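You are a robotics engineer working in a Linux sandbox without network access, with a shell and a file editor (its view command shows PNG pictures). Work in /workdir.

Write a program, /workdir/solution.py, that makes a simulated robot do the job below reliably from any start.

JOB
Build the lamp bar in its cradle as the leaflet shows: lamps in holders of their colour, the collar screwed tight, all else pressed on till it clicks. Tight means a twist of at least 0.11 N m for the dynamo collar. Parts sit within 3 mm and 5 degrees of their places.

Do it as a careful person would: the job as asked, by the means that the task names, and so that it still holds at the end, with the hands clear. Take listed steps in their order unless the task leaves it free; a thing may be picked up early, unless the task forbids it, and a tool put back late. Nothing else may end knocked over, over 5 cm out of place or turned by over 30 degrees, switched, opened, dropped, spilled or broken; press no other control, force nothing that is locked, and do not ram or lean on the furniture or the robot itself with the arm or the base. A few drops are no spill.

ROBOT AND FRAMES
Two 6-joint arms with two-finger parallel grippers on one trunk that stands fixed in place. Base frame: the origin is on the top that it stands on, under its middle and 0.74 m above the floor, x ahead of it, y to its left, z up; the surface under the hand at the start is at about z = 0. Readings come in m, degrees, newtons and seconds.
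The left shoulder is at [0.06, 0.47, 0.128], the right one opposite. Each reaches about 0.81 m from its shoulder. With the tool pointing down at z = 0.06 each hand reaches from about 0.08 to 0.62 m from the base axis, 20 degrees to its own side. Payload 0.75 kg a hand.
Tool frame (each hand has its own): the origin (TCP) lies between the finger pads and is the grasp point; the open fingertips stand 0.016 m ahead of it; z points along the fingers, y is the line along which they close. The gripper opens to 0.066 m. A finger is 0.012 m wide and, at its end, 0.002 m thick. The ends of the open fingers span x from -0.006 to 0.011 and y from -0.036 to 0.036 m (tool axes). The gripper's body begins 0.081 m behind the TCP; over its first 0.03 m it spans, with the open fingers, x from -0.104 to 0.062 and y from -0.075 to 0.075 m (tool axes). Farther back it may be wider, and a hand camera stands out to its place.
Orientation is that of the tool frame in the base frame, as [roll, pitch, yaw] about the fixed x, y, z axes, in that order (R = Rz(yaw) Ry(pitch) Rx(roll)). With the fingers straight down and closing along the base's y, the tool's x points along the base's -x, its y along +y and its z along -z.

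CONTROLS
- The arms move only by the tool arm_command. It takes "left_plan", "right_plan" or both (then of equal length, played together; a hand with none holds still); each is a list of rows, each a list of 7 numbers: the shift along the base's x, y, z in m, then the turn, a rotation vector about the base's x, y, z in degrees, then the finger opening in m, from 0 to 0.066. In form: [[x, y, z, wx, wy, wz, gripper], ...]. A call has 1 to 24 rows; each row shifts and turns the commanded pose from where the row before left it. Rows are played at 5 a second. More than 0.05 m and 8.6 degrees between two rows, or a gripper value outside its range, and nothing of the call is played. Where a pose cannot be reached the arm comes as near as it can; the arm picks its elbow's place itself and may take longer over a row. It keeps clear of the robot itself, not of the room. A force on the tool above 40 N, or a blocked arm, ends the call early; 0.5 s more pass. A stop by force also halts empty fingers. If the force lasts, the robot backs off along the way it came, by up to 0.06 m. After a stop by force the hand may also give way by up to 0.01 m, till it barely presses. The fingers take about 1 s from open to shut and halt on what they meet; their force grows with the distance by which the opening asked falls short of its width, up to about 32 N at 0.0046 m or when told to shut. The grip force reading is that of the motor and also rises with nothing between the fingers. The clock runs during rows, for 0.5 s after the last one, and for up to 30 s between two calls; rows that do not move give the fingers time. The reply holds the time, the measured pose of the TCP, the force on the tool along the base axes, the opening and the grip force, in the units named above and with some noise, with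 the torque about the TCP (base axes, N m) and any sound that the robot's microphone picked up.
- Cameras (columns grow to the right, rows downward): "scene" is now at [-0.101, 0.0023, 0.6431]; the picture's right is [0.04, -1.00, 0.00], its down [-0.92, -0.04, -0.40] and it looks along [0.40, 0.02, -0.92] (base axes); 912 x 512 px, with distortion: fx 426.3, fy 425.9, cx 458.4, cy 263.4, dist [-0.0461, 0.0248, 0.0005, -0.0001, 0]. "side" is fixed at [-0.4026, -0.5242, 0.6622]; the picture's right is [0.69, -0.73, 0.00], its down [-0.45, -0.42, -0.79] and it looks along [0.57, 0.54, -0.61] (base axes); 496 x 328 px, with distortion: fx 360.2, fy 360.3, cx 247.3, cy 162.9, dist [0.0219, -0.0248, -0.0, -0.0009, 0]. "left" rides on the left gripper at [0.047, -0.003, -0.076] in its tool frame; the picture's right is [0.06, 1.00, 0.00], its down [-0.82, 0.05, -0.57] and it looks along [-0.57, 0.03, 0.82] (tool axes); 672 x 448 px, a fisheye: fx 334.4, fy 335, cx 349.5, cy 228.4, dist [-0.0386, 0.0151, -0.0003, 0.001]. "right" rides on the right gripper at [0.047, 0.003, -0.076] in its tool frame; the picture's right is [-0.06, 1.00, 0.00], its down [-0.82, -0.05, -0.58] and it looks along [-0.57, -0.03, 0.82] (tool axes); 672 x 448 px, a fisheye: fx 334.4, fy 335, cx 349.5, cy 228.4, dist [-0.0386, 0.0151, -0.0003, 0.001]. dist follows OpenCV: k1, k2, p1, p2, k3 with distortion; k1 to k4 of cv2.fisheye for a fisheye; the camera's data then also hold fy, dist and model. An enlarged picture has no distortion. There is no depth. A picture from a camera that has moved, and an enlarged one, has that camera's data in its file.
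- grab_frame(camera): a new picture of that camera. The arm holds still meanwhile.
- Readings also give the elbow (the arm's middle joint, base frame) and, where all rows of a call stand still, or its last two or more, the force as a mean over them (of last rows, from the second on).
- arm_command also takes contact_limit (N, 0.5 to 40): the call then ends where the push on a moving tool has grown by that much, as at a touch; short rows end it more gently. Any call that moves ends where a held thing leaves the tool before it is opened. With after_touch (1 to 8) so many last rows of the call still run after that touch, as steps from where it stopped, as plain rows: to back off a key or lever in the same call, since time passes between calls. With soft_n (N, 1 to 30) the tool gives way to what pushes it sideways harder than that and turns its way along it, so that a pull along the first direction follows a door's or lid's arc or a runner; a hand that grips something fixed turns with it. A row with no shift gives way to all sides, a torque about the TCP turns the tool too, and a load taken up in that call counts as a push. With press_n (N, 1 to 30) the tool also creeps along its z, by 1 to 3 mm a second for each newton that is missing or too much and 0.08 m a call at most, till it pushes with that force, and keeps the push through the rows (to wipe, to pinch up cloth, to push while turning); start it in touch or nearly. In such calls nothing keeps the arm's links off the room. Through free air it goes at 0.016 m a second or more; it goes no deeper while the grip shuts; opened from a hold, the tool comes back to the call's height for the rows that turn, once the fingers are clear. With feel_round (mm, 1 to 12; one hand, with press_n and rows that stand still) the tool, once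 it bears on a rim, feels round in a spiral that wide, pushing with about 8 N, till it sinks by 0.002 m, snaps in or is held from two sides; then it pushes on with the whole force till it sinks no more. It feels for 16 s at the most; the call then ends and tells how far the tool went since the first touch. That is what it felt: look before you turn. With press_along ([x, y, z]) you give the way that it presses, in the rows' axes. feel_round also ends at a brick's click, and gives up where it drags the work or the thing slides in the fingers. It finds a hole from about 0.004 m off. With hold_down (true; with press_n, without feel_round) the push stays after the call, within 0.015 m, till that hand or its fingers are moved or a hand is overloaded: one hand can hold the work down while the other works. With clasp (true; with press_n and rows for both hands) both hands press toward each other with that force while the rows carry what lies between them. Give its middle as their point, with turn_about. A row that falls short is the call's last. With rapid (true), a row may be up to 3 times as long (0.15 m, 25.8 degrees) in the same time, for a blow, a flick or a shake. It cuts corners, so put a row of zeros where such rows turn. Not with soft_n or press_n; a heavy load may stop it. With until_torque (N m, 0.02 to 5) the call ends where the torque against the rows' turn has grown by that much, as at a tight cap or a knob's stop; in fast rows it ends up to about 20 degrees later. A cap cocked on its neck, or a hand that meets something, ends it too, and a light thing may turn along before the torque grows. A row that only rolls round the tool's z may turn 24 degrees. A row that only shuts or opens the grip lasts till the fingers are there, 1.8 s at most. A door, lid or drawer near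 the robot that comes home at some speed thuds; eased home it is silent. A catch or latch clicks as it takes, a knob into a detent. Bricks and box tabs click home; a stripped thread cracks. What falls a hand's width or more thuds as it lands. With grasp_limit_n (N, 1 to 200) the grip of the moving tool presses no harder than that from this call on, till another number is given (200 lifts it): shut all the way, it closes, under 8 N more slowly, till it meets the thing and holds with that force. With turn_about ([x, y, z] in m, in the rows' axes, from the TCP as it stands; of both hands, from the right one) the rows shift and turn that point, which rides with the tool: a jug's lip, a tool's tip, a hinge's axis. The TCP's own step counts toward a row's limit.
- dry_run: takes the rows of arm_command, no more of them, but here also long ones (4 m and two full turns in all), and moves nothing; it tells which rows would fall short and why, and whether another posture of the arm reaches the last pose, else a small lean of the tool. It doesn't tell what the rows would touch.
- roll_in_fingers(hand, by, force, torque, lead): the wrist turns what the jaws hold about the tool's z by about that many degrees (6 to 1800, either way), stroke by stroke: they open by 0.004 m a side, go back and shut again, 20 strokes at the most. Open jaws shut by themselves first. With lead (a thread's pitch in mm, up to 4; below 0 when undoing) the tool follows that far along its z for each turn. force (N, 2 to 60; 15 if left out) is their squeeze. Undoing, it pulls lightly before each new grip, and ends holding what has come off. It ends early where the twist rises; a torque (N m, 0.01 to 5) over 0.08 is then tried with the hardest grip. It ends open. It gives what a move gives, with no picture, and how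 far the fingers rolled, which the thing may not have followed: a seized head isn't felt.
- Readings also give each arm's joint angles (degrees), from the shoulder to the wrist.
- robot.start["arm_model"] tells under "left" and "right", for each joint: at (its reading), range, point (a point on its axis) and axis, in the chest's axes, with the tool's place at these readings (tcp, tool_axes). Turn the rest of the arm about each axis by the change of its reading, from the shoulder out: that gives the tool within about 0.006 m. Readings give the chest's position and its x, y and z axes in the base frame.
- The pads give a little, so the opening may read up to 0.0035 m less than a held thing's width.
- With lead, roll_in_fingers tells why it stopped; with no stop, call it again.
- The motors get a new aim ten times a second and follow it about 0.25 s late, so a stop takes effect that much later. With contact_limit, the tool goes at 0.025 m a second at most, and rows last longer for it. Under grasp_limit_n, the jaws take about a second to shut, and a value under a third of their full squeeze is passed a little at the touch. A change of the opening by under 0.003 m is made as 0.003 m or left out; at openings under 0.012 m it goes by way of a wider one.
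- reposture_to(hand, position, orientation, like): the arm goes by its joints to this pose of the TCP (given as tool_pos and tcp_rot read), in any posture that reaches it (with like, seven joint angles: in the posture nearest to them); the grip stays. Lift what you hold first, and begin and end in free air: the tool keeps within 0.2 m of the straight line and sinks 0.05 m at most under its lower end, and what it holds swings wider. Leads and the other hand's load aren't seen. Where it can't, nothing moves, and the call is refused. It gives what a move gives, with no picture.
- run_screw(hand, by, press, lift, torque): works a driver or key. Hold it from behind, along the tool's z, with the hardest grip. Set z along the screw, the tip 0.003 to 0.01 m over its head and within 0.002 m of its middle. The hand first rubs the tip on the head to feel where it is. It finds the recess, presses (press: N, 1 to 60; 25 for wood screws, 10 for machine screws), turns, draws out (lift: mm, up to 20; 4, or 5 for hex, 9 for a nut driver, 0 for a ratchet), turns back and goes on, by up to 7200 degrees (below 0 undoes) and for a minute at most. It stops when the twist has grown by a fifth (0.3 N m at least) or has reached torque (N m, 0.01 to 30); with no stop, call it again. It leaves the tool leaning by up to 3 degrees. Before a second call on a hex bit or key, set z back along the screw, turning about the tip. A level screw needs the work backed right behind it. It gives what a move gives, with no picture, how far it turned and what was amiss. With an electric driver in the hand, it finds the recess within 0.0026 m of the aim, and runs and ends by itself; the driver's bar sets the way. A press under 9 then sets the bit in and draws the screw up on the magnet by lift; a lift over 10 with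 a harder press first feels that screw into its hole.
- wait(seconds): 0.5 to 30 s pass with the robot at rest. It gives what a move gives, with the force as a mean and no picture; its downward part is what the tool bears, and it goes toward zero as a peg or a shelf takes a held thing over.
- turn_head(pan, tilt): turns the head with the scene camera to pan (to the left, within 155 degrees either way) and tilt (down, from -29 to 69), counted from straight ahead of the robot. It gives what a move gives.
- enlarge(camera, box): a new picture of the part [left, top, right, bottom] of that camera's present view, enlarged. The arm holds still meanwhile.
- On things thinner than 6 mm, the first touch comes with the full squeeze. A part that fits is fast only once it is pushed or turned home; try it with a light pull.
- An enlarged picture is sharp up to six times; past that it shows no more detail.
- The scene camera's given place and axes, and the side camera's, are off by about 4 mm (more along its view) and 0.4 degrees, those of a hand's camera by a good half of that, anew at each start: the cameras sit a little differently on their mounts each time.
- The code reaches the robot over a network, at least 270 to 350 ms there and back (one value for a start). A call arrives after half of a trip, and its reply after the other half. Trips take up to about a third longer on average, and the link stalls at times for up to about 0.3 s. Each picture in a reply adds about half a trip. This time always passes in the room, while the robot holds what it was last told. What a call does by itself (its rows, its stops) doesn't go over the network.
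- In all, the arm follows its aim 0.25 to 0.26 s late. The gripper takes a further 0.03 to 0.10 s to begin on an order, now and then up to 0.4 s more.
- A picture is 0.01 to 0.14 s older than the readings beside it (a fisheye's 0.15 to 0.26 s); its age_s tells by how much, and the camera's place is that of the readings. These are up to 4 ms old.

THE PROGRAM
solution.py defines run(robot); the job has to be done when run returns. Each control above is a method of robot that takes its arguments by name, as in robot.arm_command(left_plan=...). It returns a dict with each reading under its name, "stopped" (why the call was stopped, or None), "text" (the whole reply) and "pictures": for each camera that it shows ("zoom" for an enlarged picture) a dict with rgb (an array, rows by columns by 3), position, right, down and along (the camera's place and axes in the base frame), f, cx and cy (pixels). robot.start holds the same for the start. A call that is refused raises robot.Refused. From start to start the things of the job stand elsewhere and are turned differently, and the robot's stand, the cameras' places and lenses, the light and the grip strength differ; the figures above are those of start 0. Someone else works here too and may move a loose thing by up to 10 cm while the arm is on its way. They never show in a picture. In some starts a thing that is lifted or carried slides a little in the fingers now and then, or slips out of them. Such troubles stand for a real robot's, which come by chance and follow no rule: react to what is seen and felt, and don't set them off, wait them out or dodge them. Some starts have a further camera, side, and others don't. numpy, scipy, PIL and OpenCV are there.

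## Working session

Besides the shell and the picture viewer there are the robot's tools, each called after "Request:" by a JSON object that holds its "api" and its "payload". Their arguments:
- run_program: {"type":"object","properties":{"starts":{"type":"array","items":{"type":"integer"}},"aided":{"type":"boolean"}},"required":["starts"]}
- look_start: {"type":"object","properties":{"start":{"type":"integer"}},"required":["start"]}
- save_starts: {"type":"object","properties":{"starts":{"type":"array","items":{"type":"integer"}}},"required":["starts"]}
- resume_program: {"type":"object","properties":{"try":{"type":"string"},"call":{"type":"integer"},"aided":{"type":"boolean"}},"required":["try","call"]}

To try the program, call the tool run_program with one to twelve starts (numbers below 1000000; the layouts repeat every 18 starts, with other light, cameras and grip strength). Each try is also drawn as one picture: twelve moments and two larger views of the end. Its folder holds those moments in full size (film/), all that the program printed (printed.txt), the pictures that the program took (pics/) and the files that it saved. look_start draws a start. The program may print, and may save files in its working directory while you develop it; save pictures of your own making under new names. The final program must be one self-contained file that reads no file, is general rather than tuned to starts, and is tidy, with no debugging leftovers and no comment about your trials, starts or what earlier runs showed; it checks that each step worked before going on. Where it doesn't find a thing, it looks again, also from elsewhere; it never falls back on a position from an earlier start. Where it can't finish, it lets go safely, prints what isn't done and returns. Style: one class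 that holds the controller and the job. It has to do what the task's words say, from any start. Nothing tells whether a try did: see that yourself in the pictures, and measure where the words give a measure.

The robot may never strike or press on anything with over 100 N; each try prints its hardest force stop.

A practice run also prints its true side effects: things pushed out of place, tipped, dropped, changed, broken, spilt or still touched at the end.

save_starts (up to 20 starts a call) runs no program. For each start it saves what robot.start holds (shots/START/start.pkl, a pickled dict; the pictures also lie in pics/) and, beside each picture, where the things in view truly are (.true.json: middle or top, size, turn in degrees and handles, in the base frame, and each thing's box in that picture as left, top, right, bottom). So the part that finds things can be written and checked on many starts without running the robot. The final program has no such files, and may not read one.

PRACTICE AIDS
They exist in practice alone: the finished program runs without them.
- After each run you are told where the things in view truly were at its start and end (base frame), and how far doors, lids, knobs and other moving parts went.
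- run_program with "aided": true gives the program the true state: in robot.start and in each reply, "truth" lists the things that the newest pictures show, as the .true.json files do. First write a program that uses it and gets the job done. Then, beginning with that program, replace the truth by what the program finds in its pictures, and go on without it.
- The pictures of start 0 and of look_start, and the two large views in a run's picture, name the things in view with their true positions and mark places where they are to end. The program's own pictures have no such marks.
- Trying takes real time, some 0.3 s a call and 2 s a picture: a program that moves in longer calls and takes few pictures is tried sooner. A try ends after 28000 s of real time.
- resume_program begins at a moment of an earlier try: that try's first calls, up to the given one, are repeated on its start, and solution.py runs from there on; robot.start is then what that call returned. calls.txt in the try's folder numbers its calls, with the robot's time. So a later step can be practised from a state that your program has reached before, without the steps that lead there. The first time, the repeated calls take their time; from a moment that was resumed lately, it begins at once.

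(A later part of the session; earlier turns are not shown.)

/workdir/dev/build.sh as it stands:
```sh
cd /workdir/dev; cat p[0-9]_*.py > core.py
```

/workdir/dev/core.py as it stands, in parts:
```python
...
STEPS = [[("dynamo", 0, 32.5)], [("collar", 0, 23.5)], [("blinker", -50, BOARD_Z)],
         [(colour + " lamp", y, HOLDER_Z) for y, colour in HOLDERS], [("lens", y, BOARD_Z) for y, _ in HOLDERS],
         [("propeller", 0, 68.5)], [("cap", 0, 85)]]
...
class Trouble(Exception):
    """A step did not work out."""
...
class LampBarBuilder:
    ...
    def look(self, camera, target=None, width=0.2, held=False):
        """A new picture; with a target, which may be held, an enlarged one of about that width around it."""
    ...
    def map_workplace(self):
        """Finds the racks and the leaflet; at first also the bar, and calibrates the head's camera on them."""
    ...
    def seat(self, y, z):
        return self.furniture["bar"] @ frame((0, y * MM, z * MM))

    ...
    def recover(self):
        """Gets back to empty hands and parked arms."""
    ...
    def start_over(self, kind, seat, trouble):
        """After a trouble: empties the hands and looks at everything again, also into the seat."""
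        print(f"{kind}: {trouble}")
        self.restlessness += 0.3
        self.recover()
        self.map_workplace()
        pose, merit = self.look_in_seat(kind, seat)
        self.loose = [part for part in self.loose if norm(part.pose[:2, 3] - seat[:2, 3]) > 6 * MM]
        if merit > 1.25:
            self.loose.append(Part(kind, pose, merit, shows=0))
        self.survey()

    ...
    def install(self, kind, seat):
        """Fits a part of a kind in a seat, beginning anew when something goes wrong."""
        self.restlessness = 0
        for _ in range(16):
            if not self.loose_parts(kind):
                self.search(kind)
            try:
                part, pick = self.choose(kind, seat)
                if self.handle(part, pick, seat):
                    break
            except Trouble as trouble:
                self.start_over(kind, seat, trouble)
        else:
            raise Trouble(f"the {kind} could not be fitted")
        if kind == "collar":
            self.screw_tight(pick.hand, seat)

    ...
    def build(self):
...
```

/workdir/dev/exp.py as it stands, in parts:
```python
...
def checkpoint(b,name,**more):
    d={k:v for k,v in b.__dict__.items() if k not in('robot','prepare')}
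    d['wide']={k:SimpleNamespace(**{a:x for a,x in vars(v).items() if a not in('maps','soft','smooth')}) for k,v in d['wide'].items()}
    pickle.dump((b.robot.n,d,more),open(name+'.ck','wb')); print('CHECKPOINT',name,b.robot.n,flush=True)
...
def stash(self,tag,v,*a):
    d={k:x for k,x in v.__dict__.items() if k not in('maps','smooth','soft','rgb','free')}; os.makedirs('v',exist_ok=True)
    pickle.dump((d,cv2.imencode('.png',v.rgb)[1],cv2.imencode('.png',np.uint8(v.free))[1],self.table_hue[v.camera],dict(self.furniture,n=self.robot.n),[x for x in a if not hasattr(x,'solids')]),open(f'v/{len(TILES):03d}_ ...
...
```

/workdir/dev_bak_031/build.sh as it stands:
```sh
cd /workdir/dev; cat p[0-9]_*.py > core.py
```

```bash
cd /workdir/dev; cat exp.py; cat an.py; cat ev.py; cat ../solution.py; cat from.txt 2>/dev/null
```

```text
import sys,time,pickle,os
from core import *
np.set_printoptions(precision=2, suppress=True, linewidth=170)
KEYS='errors fixes scene_error table_hue furniture leaflet loose fitted held aim opening mount'.split()
def dump(b,f):
    pickle.dump({k:getattr(b,k) for k in KEYS},open(f,'wb'))
def restore(b,f):
    for k,v in pickle.load(open(f,'rb')).items(): setattr(b,k,v)
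def begin(robot,f=None):
    b=LampBarBuilder(robot)
    for h in SIDE: b.follow(h,[b.PARKED])
    b.call('turn_head',pan=0,tilt=63)
    if f:
        aim=b.aim; restore(b,f); b.aim=aim; b.look('scene')
    return b
def say(b,h,tag=''):
    r=b.reply; T=b.tool(h)
    print(tag,'t',r['clock'],'p',T[:3,3]*1000,'F',r[h+'_force'],'w',r[h+'_gripper_width'],r['stopped'],flush=True)
def extra(r): return ' | '.join(l for l in r['text'].split('\n') if not l.startswith(('left_','right_','chest','head','clock')))
class Counter:
    """Counts the calls, so that a checkpoint knows its call number."""
    def __init__(s,robot,n=0): s.r=robot; s.n=n; s.start=robot.start; s.Refused=robot.Refused; s.log=open('log.pkl','wb'); s.note=lambda:None
    def __getattr__(s,k):
        f=getattr(s.r,k)
        def g(**a):
            s.n+=1; r=f(**a)
            pickle.dump((s.n,k,a,{x:y for x,y in r.items() if x not in('pictures','text')},extra(r),s.note()),s.log); s.log.flush()
            return r
        return g
def slim(v):
    if hasattr(v,'maps'): v.maps=None
def checkpoint(b,name,**more):
    d={k:v for k,v in b.__dict__.items() if k not in('robot','prepare')}
    d['wide']={k:SimpleNamespace(**{a:x for a,x in vars(v).items() if a not in('maps','soft','smooth')}) for k,v in d['wide'].items()}
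    pickle.dump((b.robot.n,d,more),open(name+'.ck','wb')); print('CHECKPOINT',name,b.robot.n,flush=True)
def watch(b): b.robot.note=lambda:({h:b.aim[h].copy() for h in SIDE},{h:np.array(b.strain[h]) for h in SIDE},b.held and b.held.kind)
def resume(robot,f):
    n,d,more=pickle.load(open('/workdir/runs/'+f+'.ck','rb'))
    b=LampBarBuilder.__new__(LampBarBuilder); b.__dict__.update(d); b.robot=Counter(robot,n); b.__dict__.setdefault('strain',dict.fromkeys(SIDE,0)); watch(b)
    for p in b.loose: p.__dict__.setdefault('failures',0)
    return b,SimpleNamespace(**more)
def near(b,kind,xy): return min((p for p in b.loose if p.kind==kind),key=lambda p:norm(p.pose[:2,3]*1000-xy))
def draw(v,thing,pose,im=None,col=(255,0,255),r=12):
    im=v.rgb.copy() if im is None else im
    P,_,_=outline(thing,(inverse(pose)@v.pose)[:3,3])
    for u in pixels(v,carry(pose,P)): cv2.circle(im,tuple(int(a*16) for a in np.clip(u,-9,2000)),r,col,-1,cv2.LINE_AA,4)
    return im
SHOTS=[]
def shot(im,f='m.png',n=3,w=520):
    SHOTS.append(cv2.resize(im,(w,w*2//3),interpolation=cv2.INTER_AREA)); H,W=SHOTS[0].shape[:2]
    o=np.zeros((H*((len(SHOTS)+n-1)//n),W*n,3),np.uint8)
    for k,i in enumerate(SHOTS): o[k//n*H:k//n*H+H,k%n*W:k%n*W+W]=i
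    cv2.imwrite(f,o[...,::-1])
def six(a,b):
    d=difference(a,b); return np.append(d[:3]*1000,d[3:]/DEG)
def keep(v,name,**more):
    pickle.dump((SimpleNamespace(**{k:x for k,x in v.__dict__.items() if k not in('maps','smooth')}),more),open(name+'.view','wb'))
def stash(self,tag,v,*a):
    d={k:x for k,x in v.__dict__.items() if k not in('maps','smooth','soft','rgb','free')}; os.makedirs('v',exist_ok=True)
    pickle.dump((d,cv2.imencode('.png',v.rgb)[1],cv2.imencode('.png',np.uint8(v.free))[1],self.table_hue[v.camera],dict(self.furniture,n=self.robot.n),[x for x in a if not hasattr(x,'solids')]),open(f'v/{len(TILES):03d}_{tag}.pkl','wb'))
def unstash(f):
    d,rgb,free,hue,fur,a=pickle.load(open(f,'rb')); v=SimpleNamespace(**d); v.rgb=cv2.imdecode(rgb,-1); v.free=np.float32(cv2.imdecode(free,-1))
    v.smooth=cv2.GaussianBlur(v.rgb.astype(np.float32),(0,0),0.8); v.maps=colour_maps(v,hue,v.grain); v.soft=cv2.GaussianBlur(v.smooth,(0,0),0.3*v.grain)
    if v.grain>5: v.smooth=cv2.GaussianBlur(v.smooth,(0,0),0.6*v.blur)
    b=LampBarBuilder.__new__(LampBarBuilder); b.n=fur.pop('n',0); b.furniture=fur; return b,v,a
def trace(self,tag,*a):
    if a and hasattr(a[0],'rgb'): stash(self,tag,*a)
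    if tag=='seat':
        v,th,pose,seat=a[:4]; im=draw(v,th,pose,r=8); u=pixels(v,seat[:3,3]); im=cv2.getRectSubPix(im,(260,260),tuple(map(float,np.clip(u,130,np.array(v.rgb.shape[1::-1])-130))))
        tile(im,f'{len(TILES)} {tag}'); print(f'  #{len(TILES)-1}',tag,*[np.round(x,2) for x in a[4:]],flush=True)
    elif a and hasattr(a[0],'rgb'):
        v,k,pose,prior=a[:4]; th=PARTS[k]; im=draw(v,th,pose,r=int(10+v.grain)); u=pixels(v,(pose@[*th.middle,1])[:3])
        r=int(v.grain*1000*min(1.5*norm(th.hull-th.middle).max(),0.06))+5; im=cv2.getRectSubPix(im,(2*r,2*r),tuple(map(float,np.clip(u,0,v.rgb.shape[1::-1]))))
        tile(im,f'{len(TILES)} {tag}')
        if tag!='hold2': print(f'  #{len(TILES)-1}',tag,v.camera,k,six(prior@frame(th.middle),pose@frame(th.middle)).round(1),*[np.round(x,2) for x in a[4:]],flush=True)
    else: print(' ',round(self.reply['clock']),tag,*[np.round(x,3 if np.ndim(x)==0 else 1) if isinstance(x,(float,np.ndarray,list)) else x for x in a],flush=True)
TILES=[]
def tile(im,txt='',n=6,w=260):
    im=cv2.resize(im,(w,w),interpolation=cv2.INTER_AREA); cv2.putText(im,txt,(2,14),0,0.5,(255,255,0)); TILES.append(im)
    k0=(len(TILES)-1)//36*36; T=TILES[k0:]; o=np.zeros((w*((len(T)+n-1)//n),w*n,3),np.uint8)
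    for k,i in enumerate(T): o[k//n*w:k//n*w+w,k%n*w:k%n*w+w]=i
    cv2.imwrite(f't{k0//36}.png',o[...,::-1])
LampBarBuilder.trace=trace
def push(b,place,Fs):
    for F in Fs:
        z=(b.tool(b.held.hand)@b.held.in_hand)[2,3]-place[2,3]
        if b.bear(shifted(place,max(z-3*MM,0)*EZ),F): return True
def peek(b,cam,p,w=0.1):
    v=b.look(cam,p,w); H,W=v.rgb.shape[:2]; tile(v.rgb[:,(W-H)//2:(W+H)//2],cam); return v

class Dev(LampBarBuilder):
    def install(self,kind,seat):
        checkpoint(self,'s%02d'%len(self.fitted)); return super().install(kind,seat)
    def sight(self,hand,part):
        v=self.look(hand); os.makedirs('v',exist_ok=True); stash(self,'wide',v,[(p.kind,p.pose) for p in self.loose+self.fitted])
        return super().sight(hand,part)
def whole(robot):
    import io,contextlib
    f=open('trace.txt','w',buffering=1)
    try:
        with contextlib.redirect_stdout(f):
            if robot.start['clock']>0:
                b,m=resume(robot,open('/workdir/dev/from.txt').read().strip()); b.__class__=Dev; b.prepare=lambda:None
                done=len(b.fitted); todo=[p for s in STEPS for p in s][done:]
                while todo and b.install(todo[0][0],b.seat(*todo[0][1:])): todo.pop(0)
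                b.recover(); print('Not fitted' if todo else 'The lamp bar is built.',len(todo))
            else:
                b=Dev(Counter(robot)); watch(b); b.build()
    finally:
        f.close(); L=open('trace.txt').read().split('\n')
        print('\n'.join(l for l in L if l and not l.startswith((' ','CHECK')))[-900:]); print('tries',sum(' try ' in l for l in L),'picks',sum(' == ' in l for l in L))
from exp import *
from logs import load
import glob
NAMES={'lens':'lamp lens','collar':'dynamo collar','blinker':'blinker block'}
MID={'dynamo':26.75,'collar':21.5,'blinker':8.6,'lens':17,'propeller':8}
def centre(kind,pose): return (pose@[0,0,MID.get(kind,4)*MM,1])[:3]
class Run:
    def __init__(s,d):
        s.d='/workdir/runs/'+d; s.L={e[0]:e for e in load(s.d+'/log.pkl')}
        ck=sorted(glob.glob(s.d+'/s*.ck')); s.state=pickle.load(open(ck[-1],'rb'))[1]; s.bar=s.state['furniture']['bar']
        s.b=LampBarBuilder.__new__(LampBarBuilder); s.b.__dict__.update(s.state)
        seen=[t['centre'] for e in s.L.values() for t in e[3].get('truth',[]) if t['name']=='dynamo' and t['tilt']<2 and abs(t['centre'][2]-.06)<.0006]
        s.tb=frame(np.mean(seen,0)*[1,1,0]) if seen else s.bar
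        s.g=s.bar@inverse(s.tb)
    def truth(s,n,kind,near):
        T=[t for t in s.L[n][3]['truth'] if t['name']==NAMES.get(kind,kind)]
        if not T: return None,None
        P=carry(s.g,np.array([t['centre'] for t in T])); i=norm(P-near).argmin()
        return (P[i],T[i]) if norm(P[i]-near)<0.03 else (None,None)
    def reply(s,n):
        while 'left_tool_pos' not in s.L[n][3]: n-=1
        return s.L[n][3]
    def tool(s,n,h): s.b.reply=s.reply(n); return s.b.tool(h)
    def views(s,tag):
        for f in sorted(glob.glob(s.d+f'/v/*_{tag}.pkl')):
            d,_,_,_,fur,a=pickle.load(open(f,'rb')); yield f,SimpleNamespace(**d),fur['n'],a
if __name__=='__main__':
  for d in sys.argv[2:]:
    R=Run(d); print(d,'bar',six(R.tb,R.bar))
    for f,v,n,a in R.views(sys.argv[1]):
        k,pose,prior=a[:3]; p,t=R.truth(n,k,centre(k,pose))
        if p is None or k=='propeller': continue
        A=v.pose[:3,:3]; s=unit(p-v.pose[:3,3]); y=R.tool(n,v.camera)[:3,1] if v.camera in SIDE else EY; A=np.array([s,y,np.cross(s,y)])
        print(f[-13:-4].split('/')[-1],v.camera[0],f'{k:11s}','err(sight,y,x)',(A@(centre(k,pose)-p)*1000).round(1),'prior',(A@(centre(k,prior)-p)*1000).round(1),'tilt %.0f %d'%(np.arccos(pose[2,2])/DEG,t['tilt']),'view %d'%(np.arccos(-s@pose[:3,2])/DEG),np.round(a[3],2))
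"""ev.py run kind t0 t1: truth of a part (relative to its nearest seat) call by call"""
from an import *
R=Run(sys.argv[1]); kind=sys.argv[2].replace('_',' '); t0,t1=map(float,sys.argv[3:5])
tr=[l for l in open(R.d+'/trace.txt') if l[:2]=='  ' and l.split()[0].isdigit()]
for n,e in R.L.items():
    r=e[3]
    if 'clock' not in r or not t0<=r['clock']<=t1 or e[1]!='arm_command': continue
    h='left' if 'left_plan' in e[2] else 'right'; T=R.tool(n,h); p,t=R.truth(n,kind,T[:3,3])
    if p is None: continue
    seats=np.array([[0,y,z] for st in STEPS for k,y,z in st if k==kind])*MM; q=np.array(t['centre'])-R.tb[:3,3]-centre(kind,np.eye(4))
    d=(q-seats)[norm(q-seats).argmin()]
    print(n,r['clock'],'part',(d*1000).round(1),'tilt',t['tilt'],'tool',((carry(inverse(R.bar),T[None,:3,3])[0]-seats[norm(q-seats).argmin()])*1000).round(1),'inhand',((inverse(T)@[*p,1])[:3]*1000).round(1),'F',r[h+'_force'],'w',round(r[h+'_gripper_width']*1000,1),e[4].partition('heard')[2][:12],r['stopped'] or '')
import sys
sys.path.insert(0, '/workdir/dev')
from exp import *


def run(robot):
    whole(robot)
```

```bash
cd /workdir/dev; python - <<'E'
import re
s=open('exp.py').read()
s=s.replace("""                done=len(b.fitted); todo=[p for s in STEPS for p in s][done:]
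                while todo and b.install(todo[0][0],b.seat(*todo[0][1:])): todo.pop(0)
                b.recover(); print('Not fitted' if todo else 'The lamp bar is built.',len(todo))
""","""                b.skip=len(b.fitted); b.build()
""")
s=s.replace("""        checkpoint(self,'s%02d'%len(self.fitted)); return super().install(kind,seat)
    def sight(self,hand,part):
        v=self.look(hand); os.makedirs('v',exist_ok=True); stash(self,'wide',v,[(p.kind,p.pose) for p in self.loose+self.fitted])
        return super().sight(hand,part)
""","""        if getattr(self,'skip',0): self.skip-=1; return
        checkpoint(self,'s%02d'%len(self.fitted)); print('  cpu %.0f'%time.process_time()); return super().install(kind,seat)
    def start_over(self,kind,seat,trouble):
        import traceback
        if not isinstance(trouble,Trouble): print(''.join(traceback.format_exception(trouble))[-700:])
        return super().start_over(kind,seat,trouble)
""")
open('exp.py','w').write(s)
s=open('p7_job.py').read()
s=s.replace("""            except Trouble as trouble:
                self.start_over(kind, seat, trouble)
        else:""","""            except (Trouble, ValueError) as trouble:
                self.start_over(kind, seat, trouble)
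        else:""")
s=s.replace("""        self.recover()
        self.map_workplace()
""","""        self.recover()
        if self.held:
            raise Trouble(f"the {kind} cannot be put down")
        self.map_workplace()
""")
open('p7_job.py','w').write(s)
E
sh build.sh; python -c "import exp" && python -m pyflakes core.py 2>&1 | head; grep -n "pose, merit = self.look_in_seat" core.py
```

```text
python3.13: No module named pyflakes
1800:        pose, merit = self.look_in_seat(kind, seat)
```

Request:
{"api": "run_program", "payload": {"starts": [0,3,4,5], "aided": true}}

```text
start 0: the program ran to its end; ended at 1629 s after 747 calls; force stops 0; side effects: none; picture: runs/032_start0/film.png
truly, at the start (base frame, m): dynamo middle [0.286, -0.333, 0.012], turned -116.0 degrees; dynamo collar middle [0.322, -0.232, 0.021], turned 105.0 degrees; blinker block middle [0.218, -0.125, 0.012], turned 50.0 degrees; red lamp middle [0.377, -0.019, 0.007], turned -158.0 degrees; green lamp middle [0.383, 0.028, 0.007], turned -51.0 degrees; yellow lamp middle [0.305, 0.321, 0.013], turned 18.0 degrees; yellow lamp middle [0.379, 0.221, 0.007], turned 155.0 degrees; green lamp middle [0.319, 0.383, 0.007], turned -101.0 degrees; red lamp middle [0.239, 0.114, 0.007], turned -145.0 degrees; lamp lens middle [0.378, 0.094, 0.012], turned -107.0 degrees; lamp lens middle [0.144, 0.267, 0.012], turned 90.0 degrees; lamp lens middle [0.239, 0.441, 0.012], turned -38.0 degrees; lamp lens middle [0.256, 0.374, 0.012], turned -89.0 degrees; lamp lens middle [0.368, 0.437, 0.012], turned -124.0 degrees; lamp lens middle [0.23, 0.203, 0.012], turned 125.0 degrees; propeller middle [0.047, -0.3, 0.008], turned -71.0 degrees
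truly, at the end (base frame, m): dynamo middle [0.182, 0.036, 0.063], turned -90.0 degrees; dynamo collar middle [0.178, 0.036, 0.05], turned 134.0 degrees; blinker block middle [0.174, -0.014, 0.036], turned -89.0 degrees; red lamp middle [0.175, 0.201, 0.039], turned -27.0 degrees; green lamp middle [0.175, -0.089, 0.038], turned 48.0 degrees; yellow lamp middle [0.175, -0.049, 0.038], turned -121.0 degrees; yellow lamp middle [0.175, 0.121, 0.04], turned 89.0 degrees; green lamp middle [0.175, 0.161, 0.039], turned 103.0 degrees; red lamp middle [0.175, -0.129, 0.038], turned -75.0 degrees; lamp lens middle [0.177, -0.049, 0.044], turned 4.0 degrees; lamp lens middle [0.177, -0.129, 0.044], turned 0.0 degrees; lamp lens middle [0.176, 0.161, 0.044], turned 105.0 degrees; lamp lens middle [0.176, 0.121, 0.044], turned -33.0 degrees; lamp lens middle [0.176, 0.201, 0.044], turned 76.0 degrees; lamp lens middle [0.177, -0.089, 0.044], turned -178.0 degrees; propeller middle [0.182, 0.021, 0.079], turned 45.0 degrees
lens: the arm does not get there
lens: the lens is not where it was
cap: the cap is not where it was
Stopping: no cap is to be found
Not done: cap
tries 20 picks 30

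start 3: the program ran to its end; ended at 1316 s after 621 calls; force stops 0; side effects: none; picture: runs/032_start3/film.png
truly, at the start (base frame, m): dynamo middle [0.166, -0.176, 0.012], turned -5.0 degrees; dynamo collar middle [0.354, -0.111, 0.027], turned 144.0 degrees; blinker block middle [0.442, -0.216, 0.007], turned 25.0 degrees; red lamp middle [0.419, 0.297, 0.013], turned -65.0 degrees; green lamp middle [0.475, 0.362, 0.007], turned -104.0 degrees; yellow lamp middle [0.199, -0.033, 0.007], turned 27.0 degrees; yellow lamp middle [0.207, 0.293, 0.007], turned 162.0 degrees; green lamp middle [0.479, 0.166, 0.007], turned -76.0 degrees; red lamp middle [0.271, 0.319, 0.007], turned -121.0 degrees; lamp lens middle [0.331, 0.147, 0.012], turned -18.0 degrees; lamp lens middle [0.223, 0.387, 0.012], turned 14.0 degrees; lamp lens middle [0.332, 0.293, 0.012], turned -180.0 degrees; lamp lens middle [0.506, 0.275, 0.012], turned 21.0 degrees; lamp lens middle [0.396, 0.043, 0.013], turned -83.0 degrees; lamp lens middle [0.47, 0.0, 0.012], turned 41.0 degrees; propeller middle [0.227, -0.314, 0.008], turned -87.0 degrees
truly, at the end (base frame, m): dynamo middle [0.27, 0.036, 0.06], turned -90.0 degrees; dynamo collar middle [0.27, 0.036, 0.045], turned 167.0 degrees; blinker block middle [0.27, -0.014, 0.031], turned 89.0 degrees; red lamp middle [0.27, -0.129, 0.034], turned 68.0 degrees; green lamp middle [0.27, 0.161, 0.034], turned 109.0 degrees; yellow lamp middle [0.27, -0.049, 0.034], turned -120.0 degrees; yellow lamp middle [0.27, 0.121, 0.034], turned 95.0 degrees; green lamp middle [0.27, -0.089, 0.034], turned 180.0 degrees; red lamp middle [0.27, 0.201, 0.034], turned 108.0 degrees; lamp lens middle [0.27, 0.201, 0.039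], turned 95.0 degrees; lamp lens middle [0.27, 0.161, 0.039], turned 136.0 degrees; lamp lens middle [0.27, 0.121, 0.039], turned 105.0 degrees; lamp lens middle [0.27, -0.089, 0.039], turned 0.0 degrees; lamp lens middle [0.27, -0.129, 0.039], turned 133.0 degrees; lamp lens middle [0.27, -0.049, 0.039], turned -105.0 degrees; propeller middle [0.254, 0.038, 0.076], turned -88.0 degrees
lens: the lens is not where it was
The lamp bar is built.
tries 19 picks 23

start 4: the program ran to its end; ended at 1704 s after 727 calls; force stops 0; side effects: none; picture: runs/032_start4/film.png
truly, at the start (base frame, m): dynamo middle [0.228, -0.049, 0.012], turned -159.0 degrees; dynamo collar middle [0.341, -0.136, 0.021], turned -62.0 degrees; blinker block middle [0.222, -0.381, 0.007], turned 121.0 degrees; red lamp middle [0.358, -0.068, 0.007], turned 15.0 degrees; green lamp middle [0.4, 0.321, 0.007], turned -59.0 degrees; yellow lamp middle [0.235, 0.138, 0.007], turned -47.0 degrees; yellow lamp middle [0.369, 0.184, 0.007], turned -131.0 degrees; green lamp middle [0.138, 0.282, 0.007], turned -79.0 degrees; red lamp middle [0.383, 0.114, 0.007], turned -5.0 degrees; lamp lens middle [0.348, 0.244, 0.018], turned 12.0 degrees; lamp lens middle [0.074, 0.161, 0.012], turned 118.0 degrees; lamp lens middle [0.431, 0.377, 0.012], turned 150.0 degrees; lamp lens middle [0.307, 0.057, 0.015], turned -137.0 degrees; lamp lens middle [0.224, 0.189, 0.012], turned 75.0 degrees; lamp lens middle [0.353, -0.228, 0.012], turned -174.0 degrees; propeller middle [0.226, -0.344, 0.008], turned -82.0 degrees
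truly, at the end (base frame, m): dynamo middle [0.17, 0.036, 0.06], turned 91.0 degrees; dynamo collar middle [0.17, 0.036, 0.045], turned -48.0 degrees; blinker block middle [0.17, -0.014, 0.031], turned -90.0 degrees; red lamp middle [0.17, -0.129, 0.034], turned -90.0 degrees; green lamp middle [0.17, -0.089, 0.034], turned 30.0 degrees; yellow lamp middle [0.17, -0.049, 0.034], turned 120.0 degrees; yellow lamp middle [0.169, 0.12, 0.034], turned 176.0 degrees; green lamp middle [0.169, 0.161, 0.034], turned 108.0 degrees; red lamp middle [0.169, 0.201, 0.034], turned -30.0 degrees; lamp lens middle [0.169, 0.201, 0.039], turned 135.0 degrees; lamp lens middle [0.169, 0.121, 0.039], turned 105.0 degrees; lamp lens middle [0.169, 0.161, 0.039], turned 0.0 degrees; lamp lens middle [0.17, -0.089, 0.039], turned 57.0 degrees; lamp lens middle [0.17, -0.129, 0.039], turned -65.0 degrees; lamp lens middle [0.17, -0.049, 0.039], turned -105.0 degrees; propeller middle [0.154, 0.037, 0.076], turned -88.0 degrees
/workdir/dev/core.py:1808: RuntimeWarning: invalid value encountered in arccos
  self.trace("==", part.kind, part.pose[:3, 3] / MM, pick.hand, pick.cost, "lean", round(np.arccos(-pick.grasp[2, 2]) / DEG),
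dynamo: no clear way for the arm
Traceback (most recent call last):
ValueError: cannot convert float NaN to integer
propeller: cannot convert float NaN to integer
Traceback (most recent call last):
ValueError: cannot convert float NaN to integer
propeller: cannot convert float NaN to integer
The lamp bar is built.
tries 19 picks 27

start 5: the program ran to its end; ended at 1396 s after 673 calls; force stops 0; side effects: none; picture: runs/032_start5/film.png
truly, at the start (base frame, m): dynamo middle [0.37, 0.06, 0.012], turned 73.0 degrees; dynamo collar middle [0.438, -0.164, 0.024], turned 157.0 degrees; blinker block middle [0.335, -0.113, 0.009], turned 89.0 degrees; red lamp middle [0.348, 0.355, 0.007], turned 29.0 degrees; green lamp middle [0.326, 0.112, 0.007], turned 121.0 degrees; yellow lamp middle [0.482, 0.103, 0.007], turned -54.0 degrees; yellow lamp middle [0.4, 0.119, 0.013], turned -32.0 degrees; green lamp middle [0.563, 0.303, 0.007], turned 20.0 degrees; red lamp middle [0.292, 0.359, 0.007], turned 9.0 degrees; lamp lens middle [0.191, -0.032, 0.012], turned -138.0 degrees; lamp lens middle [0.208, 0.156, 0.012], turned 98.0 degrees; lamp lens middle [0.473, 0.363, 0.012], turned -18.0 degrees; lamp lens middle [0.468, 0.033, 0.012], turned -115.0 degrees; lamp lens middle [0.476, 0.167, 0.012], turned -96.0 degrees; lamp lens middle [0.324, 0.196, 0.012], turned 87.0 degrees; propeller middle [0.25, -0.358, 0.008], turned -100.0 degrees
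truly, at the end (base frame, m): dynamo middle [0.27, 0.036, 0.06], turned -90.0 degrees; dynamo collar middle [0.27, 0.036, 0.045], turned 175.0 degrees; blinker block middle [0.27, -0.014, 0.031], turned 91.0 degrees; red lamp middle [0.27, 0.201, 0.034], turned 89.0 degrees; green lamp middle [0.27, -0.088, 0.034], turned -134.0 degrees; yellow lamp middle [0.27, -0.049, 0.034], turned 180.0 degrees; yellow lamp middle [0.27, 0.121, 0.034], turned 150.0 degrees; green lamp middle [0.27, 0.161, 0.034], turned 120.0 degrees; red lamp middle [0.27, -0.128, 0.034], turned -150.0 degrees; lamp lens middle [0.27, 0.201, 0.039], turned 135.0 degrees; lamp lens middle [0.27, 0.161, 0.039], turned 90.0 degrees; lamp lens middle [0.27, 0.121, 0.039], turned 164.0 degrees; lamp lens middle [0.27, -0.049, 0.039], turned -16.0 degrees; lamp lens middle [0.27, -0.089, 0.039], turned 0.0 degrees; lamp lens middle [0.27, -0.129, 0.039], turned -163.0 degrees; propeller middle [0.254, 0.039, 0.076], turned -91.0 degrees
/workdir/dev/core.py:1808: RuntimeWarning: invalid value encountered in arccos
  self.trace("==", part.kind, part.pose[:3, 3] / MM, pick.hand, pick.cost, "lean", round(np.arccos(-pick.grasp[2, 2]) / DEG),
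Traceback (most recent call last):
ValueError: cannot convert float NaN to integer
collar: cannot convert float NaN to integer
Traceback (most recent call last):
ValueError: cannot convert float NaN to integer
collar: cannot convert float NaN to integer
Traceback (most recent call last):
ValueError: cannot convert float NaN to integer
collar: cannot convert float NaN to integer
Traceback (most recent call last):
ValueError: cannot convert float NaN to integer
propeller: cannot convert float NaN to integer
Traceback (most recent call last):
ValueError: cannot convert float NaN to integer
propeller: cannot convert float NaN to integer
The lamp bar is built.
tries 19 picks 25
```

```bash
cd /workdir/runs/032_start0; grep -v -E "^  [0-9]+ (bear|lower|camera|bring|down|shut)" trace.txt | grep -v -E "found|seat " | cut -c1-170 | sed -n 1,400p | awk 'NR>0' | head -230 | tail -150
```

```text
  211 try 0 0 [ 0.4  0.9 -0. ]
  227 seated [-0.8 -0.3  6.9  0.1 -0.1  0.1] [ 0.4  0.9 -0. ]
  314 rolled 365.0 None [174.1  36.5  43.4] 
  406 rolled 482.0 None [173.3  36.7  54.9] 
  477 rolled 248.0 the twist at the wrist rose to the torque asked for [173.9  36.6  41.4] 
  507 rolled 8.0 the twist at the wrist rose to the torque asked for [179.6  34.6  74.2] 
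CHECKPOINT s02 144
  cpu 56
  516 == blinker [ 219.3 -119.2    9.3] right 2.366 lean 52 cam side 9  False
  #29 sight right blinker [ 2.3 -0.2  0.5 -6.6 24.3 18.8] 1.59
  521 == blinker [ 218.8 -121.6   11.6] right 3.923 lean 90 cam top 16 endwise [ 344.3 -249.9    8.9]
  #30 sight right blinker [ -1.7   1.2   0.1 -25.3  25.2   5.3] 1.71
  551 == blinker [ 344.5 -250.1    8.9] right 1.146 lean 52 cam side 16  False
  #31 sight right blinker [-8.4  3.4 -0.   0.  -0.  -0.2] 1.52
  555 == blinker [ 336.1 -246.8    8.9] right 1.182 lean 52 cam side 16  False
  #32 sight right blinker [-0.6  0.2  0.2  0.2 -0.1 -1.3] 1.65
  #35 hold right blinker [-0.6 -2.4 -0.9  1.7  0.5 -0.2] [-0.5 -0.  -0. ]
  576 try 0 0 [ 0.1  1.  -0. ]
  591 seated [-0.4  0.1  0.  -0.   0.1  0.2] [ 0.1  1.  -0. ]
CHECKPOINT s03 187
  cpu 66
  595 == yellow lamp [381.6 219.2   7.1] left 2.862 lean 105 cam side 16  [ 64.1 172.9   7. ]
  #37 sight left yellow lamp [-0.3  0.1  0.3  0.   0.  -1.7] 1.66
  633 == yellow lamp [ 64.3 174.1   7. ] left 1.401 lean 60 cam side 16  False
  #38 sight left yellow lamp [-3.2 -2.4  0.1 -0.  -0.  -1.2] 1.72
  #41 hold left yellow lamp [-0.  -0.6  0.9 -1.  -0.5  0. ] [-0.02 -0.01  0.  ]
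  652 try 0 0 [ 0.3 -1.  -0. ]
  671 seated [ 1.  -0.6  1.3 -0.4 -0.1  0.5] [ 0.3 -1.  -0. ]
CHECKPOINT s04 232
  cpu 76
  676 == green lamp [325.1 384.    7. ] left 1.334 lean 60 cam side 16  False
  #43 sight left green lamp [ 0.7  0.4 -0.2  0.1 -0.  -0.6] 1.74
  #46 hold left green lamp [-0.1  0.1 -0.1  1.1  0.4 -0. ] [-0.28 -0.08  0.  ]
  693 try 0 0 [ 0.3 -1.  -0. ]
  708 seated [-0.7 -0.9 -0.3 -0.2 -0.2 -0.3] [ 0.3 -1.  -0. ]
CHECKPOINT s05 255
  cpu 80
  712 == red lamp [386.2 -19.9   7. ] left 2.306 lean 60 cam side 16  False
  #48 sight left red lamp [ 0.2 -0.5 -0.   0.  -0.1 -0. ] 1.81
  #51 hold left red lamp [ 0.1 -0.3  0.7  0.3  0.1  0. ] [ 0.02  0.09 -0.  ]
  731 try 0 0 [-1.   0.2 -0. ]
  742 seated [ 0.3  0.4  0.   0.1  0.4 -0.1] [-1.   0.2 -0. ]
CHECKPOINT s06 277
  cpu 84
  746 == yellow lamp [311.2 315.2  13.4] left 5.002 lean 52 cam side 5  False
  #53 sight left yellow lamp [-0.2 -1.1  1.   7.9  1.8  5.7] 1.85
  762 == yellow lamp [311.8 314.2  13.3] left 3.829 lean 90 cam side 9  [ 96.6 -32.6   7. ]
  #54 sight left yellow lamp [ 0.  -0.1  0.5 -2.1 -0.7  0.4] 1.76
  798 == yellow lamp [ 97.4 -32.7   7. ] right 1.45 lean 60 cam side 16  False
  #55 sight right yellow lamp [ 2.1 -1.4 -0.3  0.   0.  -0.9] 1.7
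  #58 hold right yellow lamp [-1.3 -1.1 -1.  -1.2 -0.1  0. ] [ 0.02 -0.01  0.  ]
  820 try 0 0 [ 0.3  1.  -0. ]
  834 seated [ 0.3  1.3 -0.8  0.3 -0.1 -0.3] [ 0.3  1.  -0. ]
CHECKPOINT s07 319
  cpu 104
  838 == green lamp [390.8  22.6   7. ] left 2.923 lean 52 cam top 16  False
  #60 sight left green lamp [-0.1 -0.4  0.7  0.   0.  -0.4] 1.64
  #63 hold left green lamp [-0.7 -0.3  0.5  0.   0.1 -0. ] [ 0.14 -0.24  0.  ]
  866 try 0 0 [-0.9 -0.4 -0. ]
  880 seated [ 0.9  0.  -0.8  0.   0.1 -0.2] [-0.9 -0.4 -0. ]
CHECKPOINT s08 343
  cpu 115
  884 == red lamp [246.3 107.4   7.7] left 4.021 lean 90 cam side 9  [ 96.6 -32.6   7. ]
  #65 sight left red lamp [ 0.2  0.8 -3.1 15.3  9.8  5. ] 1.71
  902 == red lamp [247.  108.8   2. ] left 4.05 lean 45 cam side 9  False
  #66 sight left red lamp [ -0.4  -1.4  -0.2 -10.6  -7.8  -0.7] 1.65
  906 == red lamp [246.7 107.2   3.7] left 4.665 lean 75 cam top 9  [64.1 92.9  7. ]
  #67 sight left red lamp [ 0.2  1.1  3.  -0.3 -0.2 -2. ] 1.71
  938 == red lamp [64.6 92.6  7. ] left 2.305 lean 45 cam side 16  False
  #68 sight left red lamp [ 0.3 -1.3  0.  -0.1 -0.  -0.6] 1.57
  #71 hold left red lamp [ 0.1 -1.4  0.2  0.2 -0.5 -0. ] [-0.2  0.  -0. ]
  962 try 0 0 [ 0.1 -1.  -0. ]
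  976 seated [-0.3 -0.1 -0.1  0.   0.2 -0.1] [ 0.1 -1.  -0. ]
CHECKPOINT s09 389
  cpu 133
  980 == lens [260.9 388.2  12.2] left 0.766 lean 52 cam side 16  False
  #73 sight left lens [ 0.7  0.9  0.3  0.1  0.  -0.2] 1.34
lens: the arm does not get there
  1029 == lens [49.6 83.1 12.2] left 1.133 lean 40 cam top 16  False
  #76 sight left lens [ 0.9  1.3  0.  -0.2  0.1 -0.4] 1.07
  #79 hold left lens [ 0.3  0.3 -0.6 -0.4  0.5 -0. ] [-0.11 -0.19 -0.  ]
  1061 try 0 0 [-0.7  0.7 -0. ]
  1074 seated [ 0.5 -0.1 -0.7 -0.1  0.2 -0. ] [-0.7  0.7 -0. ]
CHECKPOINT s10 444
  cpu 145
  1077 == lens [230.8 448.7  12.1] left 0.68 lean 52 cam side 16  False
  #81 sight left lens [ 0.4  1.   0.5 -0.  -0.  -0.7] 1.35
  #84 hold left lens [-0.5 -0.1  0.5 -1.   0.3 -0. ] [-0.18 -0.05 -0.  ]
  1100 try 0 0 [ 0.3 -1.  -0. ]
  1112 seated [ 0.3 -0.5 -0.5 -0.3 -0.5  0.2] [ 0.3 -1.  -0. ]
CHECKPOINT s11 466
  cpu 151
  1117 == lens [383.1 447.6  12.1] left 0.905 lean 52 cam side 16  False
  #86 sight left lens [ 0.7  0.4  0.6  0.1 -0.  -0.2] 1.37
  #89 hold left lens [-0.3  0.1  1.2 -0.5  0.  -0. ] [-0.93  0.01 -0.01]
  1142 try 0 0 [ 0.1 -1.  -0. ]
  #93 hold left lens [ 0.3 -0.3  1.  10.6  1.6  0.2] [-0.04  0.   -0.  ]
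  #97 hold left lens [-0.1 -0.4 -0.4 -1.5 -0.2 -0. ] [-0.43  0.11 -0.01]
  1167 try 0 0 [-0.2 -1.  -0. ]
  1179 seated [-0.3 -0.3  0.5 -0.6  0.1 -0.3] [-0.2 -1.  -0. ]
CHECKPOINT s12 506
  cpu 163
  1184 == lens [388.6 107.8  12.1] right 1.133 lean 52 cam top 16  False
  #99 sight right lens [ 23.1   4.9   0.6  -0.1   0.2 -87.1] 0.6
lens: the lens is not where it was
  1205 == lens [391.3  41.3  12.3] right 2.246 lean 60 cam side 9  False
  #102 sight right lens [ 0.3 -0.7  0.2  0.1  0.  -0.1] 1.44
  #105 hold right lens [-2.3 -0.1  0.1 -0.5  1.5 -0. ] [-0.23 -0.88  0.01]
  1235 try 0 0 [-1.   0.3 -0. ]
  1248 seated [-0.6  0.7  1.8  0.1  0.5 -0.2] [-1.   0.3 -0. ]
CHECKPOINT s13 544
  cpu 174
  1251 == lens [248.8 209.6  12.7] left 2.572 lean 105 cam side 16  [ 60.  -80.9  12.3]
  #107 sight left lens [ 0.  -0.2 -0.5 -1.7  2.6  0.1] 1.33
  1303 == lens [ 59.8 -82.1  12.3] right 0.972 lean 40 cam top 16  False
  #108 sight right lens [-1.7 -1.1 -0.  -0.1  0.   0.7] 1.43
  #111 hold right lens [ 0.2 -1.6 -1.2 -0.1  0.9  0. ] [-0.    0.23  0.  ]
  1327 try 0 0 [ 1.   0.2 -0. ]
  1342 seated [-0.5 -0.7  1.  -0.  -0.4  0. ] [ 1.   0.2 -0. ]
CHECKPOINT s14 587
  cpu 193
  1345 == lens [149.5 246.8  12.1] left 2.867 lean 90 cam side 16  [ 60.  -80.9  12.3]
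  #113 sight left lens [ 0.6 -0.1  0.4  0.3  0.  -0.3] 1.44
  1390 == lens [ 59.6 -82.3  12.3] right 0.952 lean 40 cam top 16  False
  #114 sight right lens [-2.3 -1.5  0.1 -0.1  0.   0. ] 1.43
  #117 hold right lens [-1.1 -0.1 -2.4  0.2  0.2 -0. ] [-0.   -0.27  0.01]
  1415 try 0 0 [-1.  -0.2 -0. ]
  1429 seated [-0.4 -0.6 -1.6 -0.   0.2  0.2] [-1.  -0.2 -0. ]
CHECKPOINT s15 629
  cpu 209
  1433 == propeller [  65.8 -298.4    0.1] right 1.801 lean 0 cam top 16  False
  #119 sight right propeller [ 0.1  0.3 -0.1  0.   0.  -2.7] 1.56
  #122 hold right propeller [ 0.5  0.9  2.8 -0.   0.7  0. ] [ 0.07 -0.13  0.  ]
  1452 try 0 0 [ 0.9  0.4 -0. ]
  #126 hold right propeller [ 0.   0.1  0.4 -2.   3.6 -0.5] [ 0.18 -0.31  0.  ]
  1468 try 0 0 [ 0.9  0.4 -0. ]
  #130 hold right propeller [ 0.7  0.7 -2.5 -6.8 14.7 -4.4] [ 0.12 -0.2   0.  ]
  #134 hold right propeller [ 0.1 -1.4  0.5 -1.1 -2.1 -0.2] [0.2  0.43 0.02]
  1514 try 1.8 0 [-0.9  0.5 -0. ]
  #138 hold right propeller [-1.7  0.7  2.1  5.3 11.8  1.3] [0.15 0.32 0.02]
  #142 hold right propeller [-3.9  2.5 -4.5  2.5  5.8  1. ] [0.31 0.64 0.04]
  #146 hold right propeller [ 1.9 -1.3  2.6 -0.5 -2.9  0.2] [-0.02 -0.03 -0.  ]
  1565 try -1.8 0 [-0.8  0.6 -0. ]
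  1590 seated [ 2.8 -0.2  0.1  0.3 -1.1 -1.4] [-0.8  0.6 -0. ]
CHECKPOINT s16 732
  cpu 240
  1595 == cap [241.9  -3.5   9.1] right 4.46 lean 90 cam top 16 endwise [  55.7 -172.5    9. ]
  #148 sight right cap [ 3.3  0.1  0.2 -0.   0.   3. ] 0.76
cap: the cap is not where it was
Not done: cap
```

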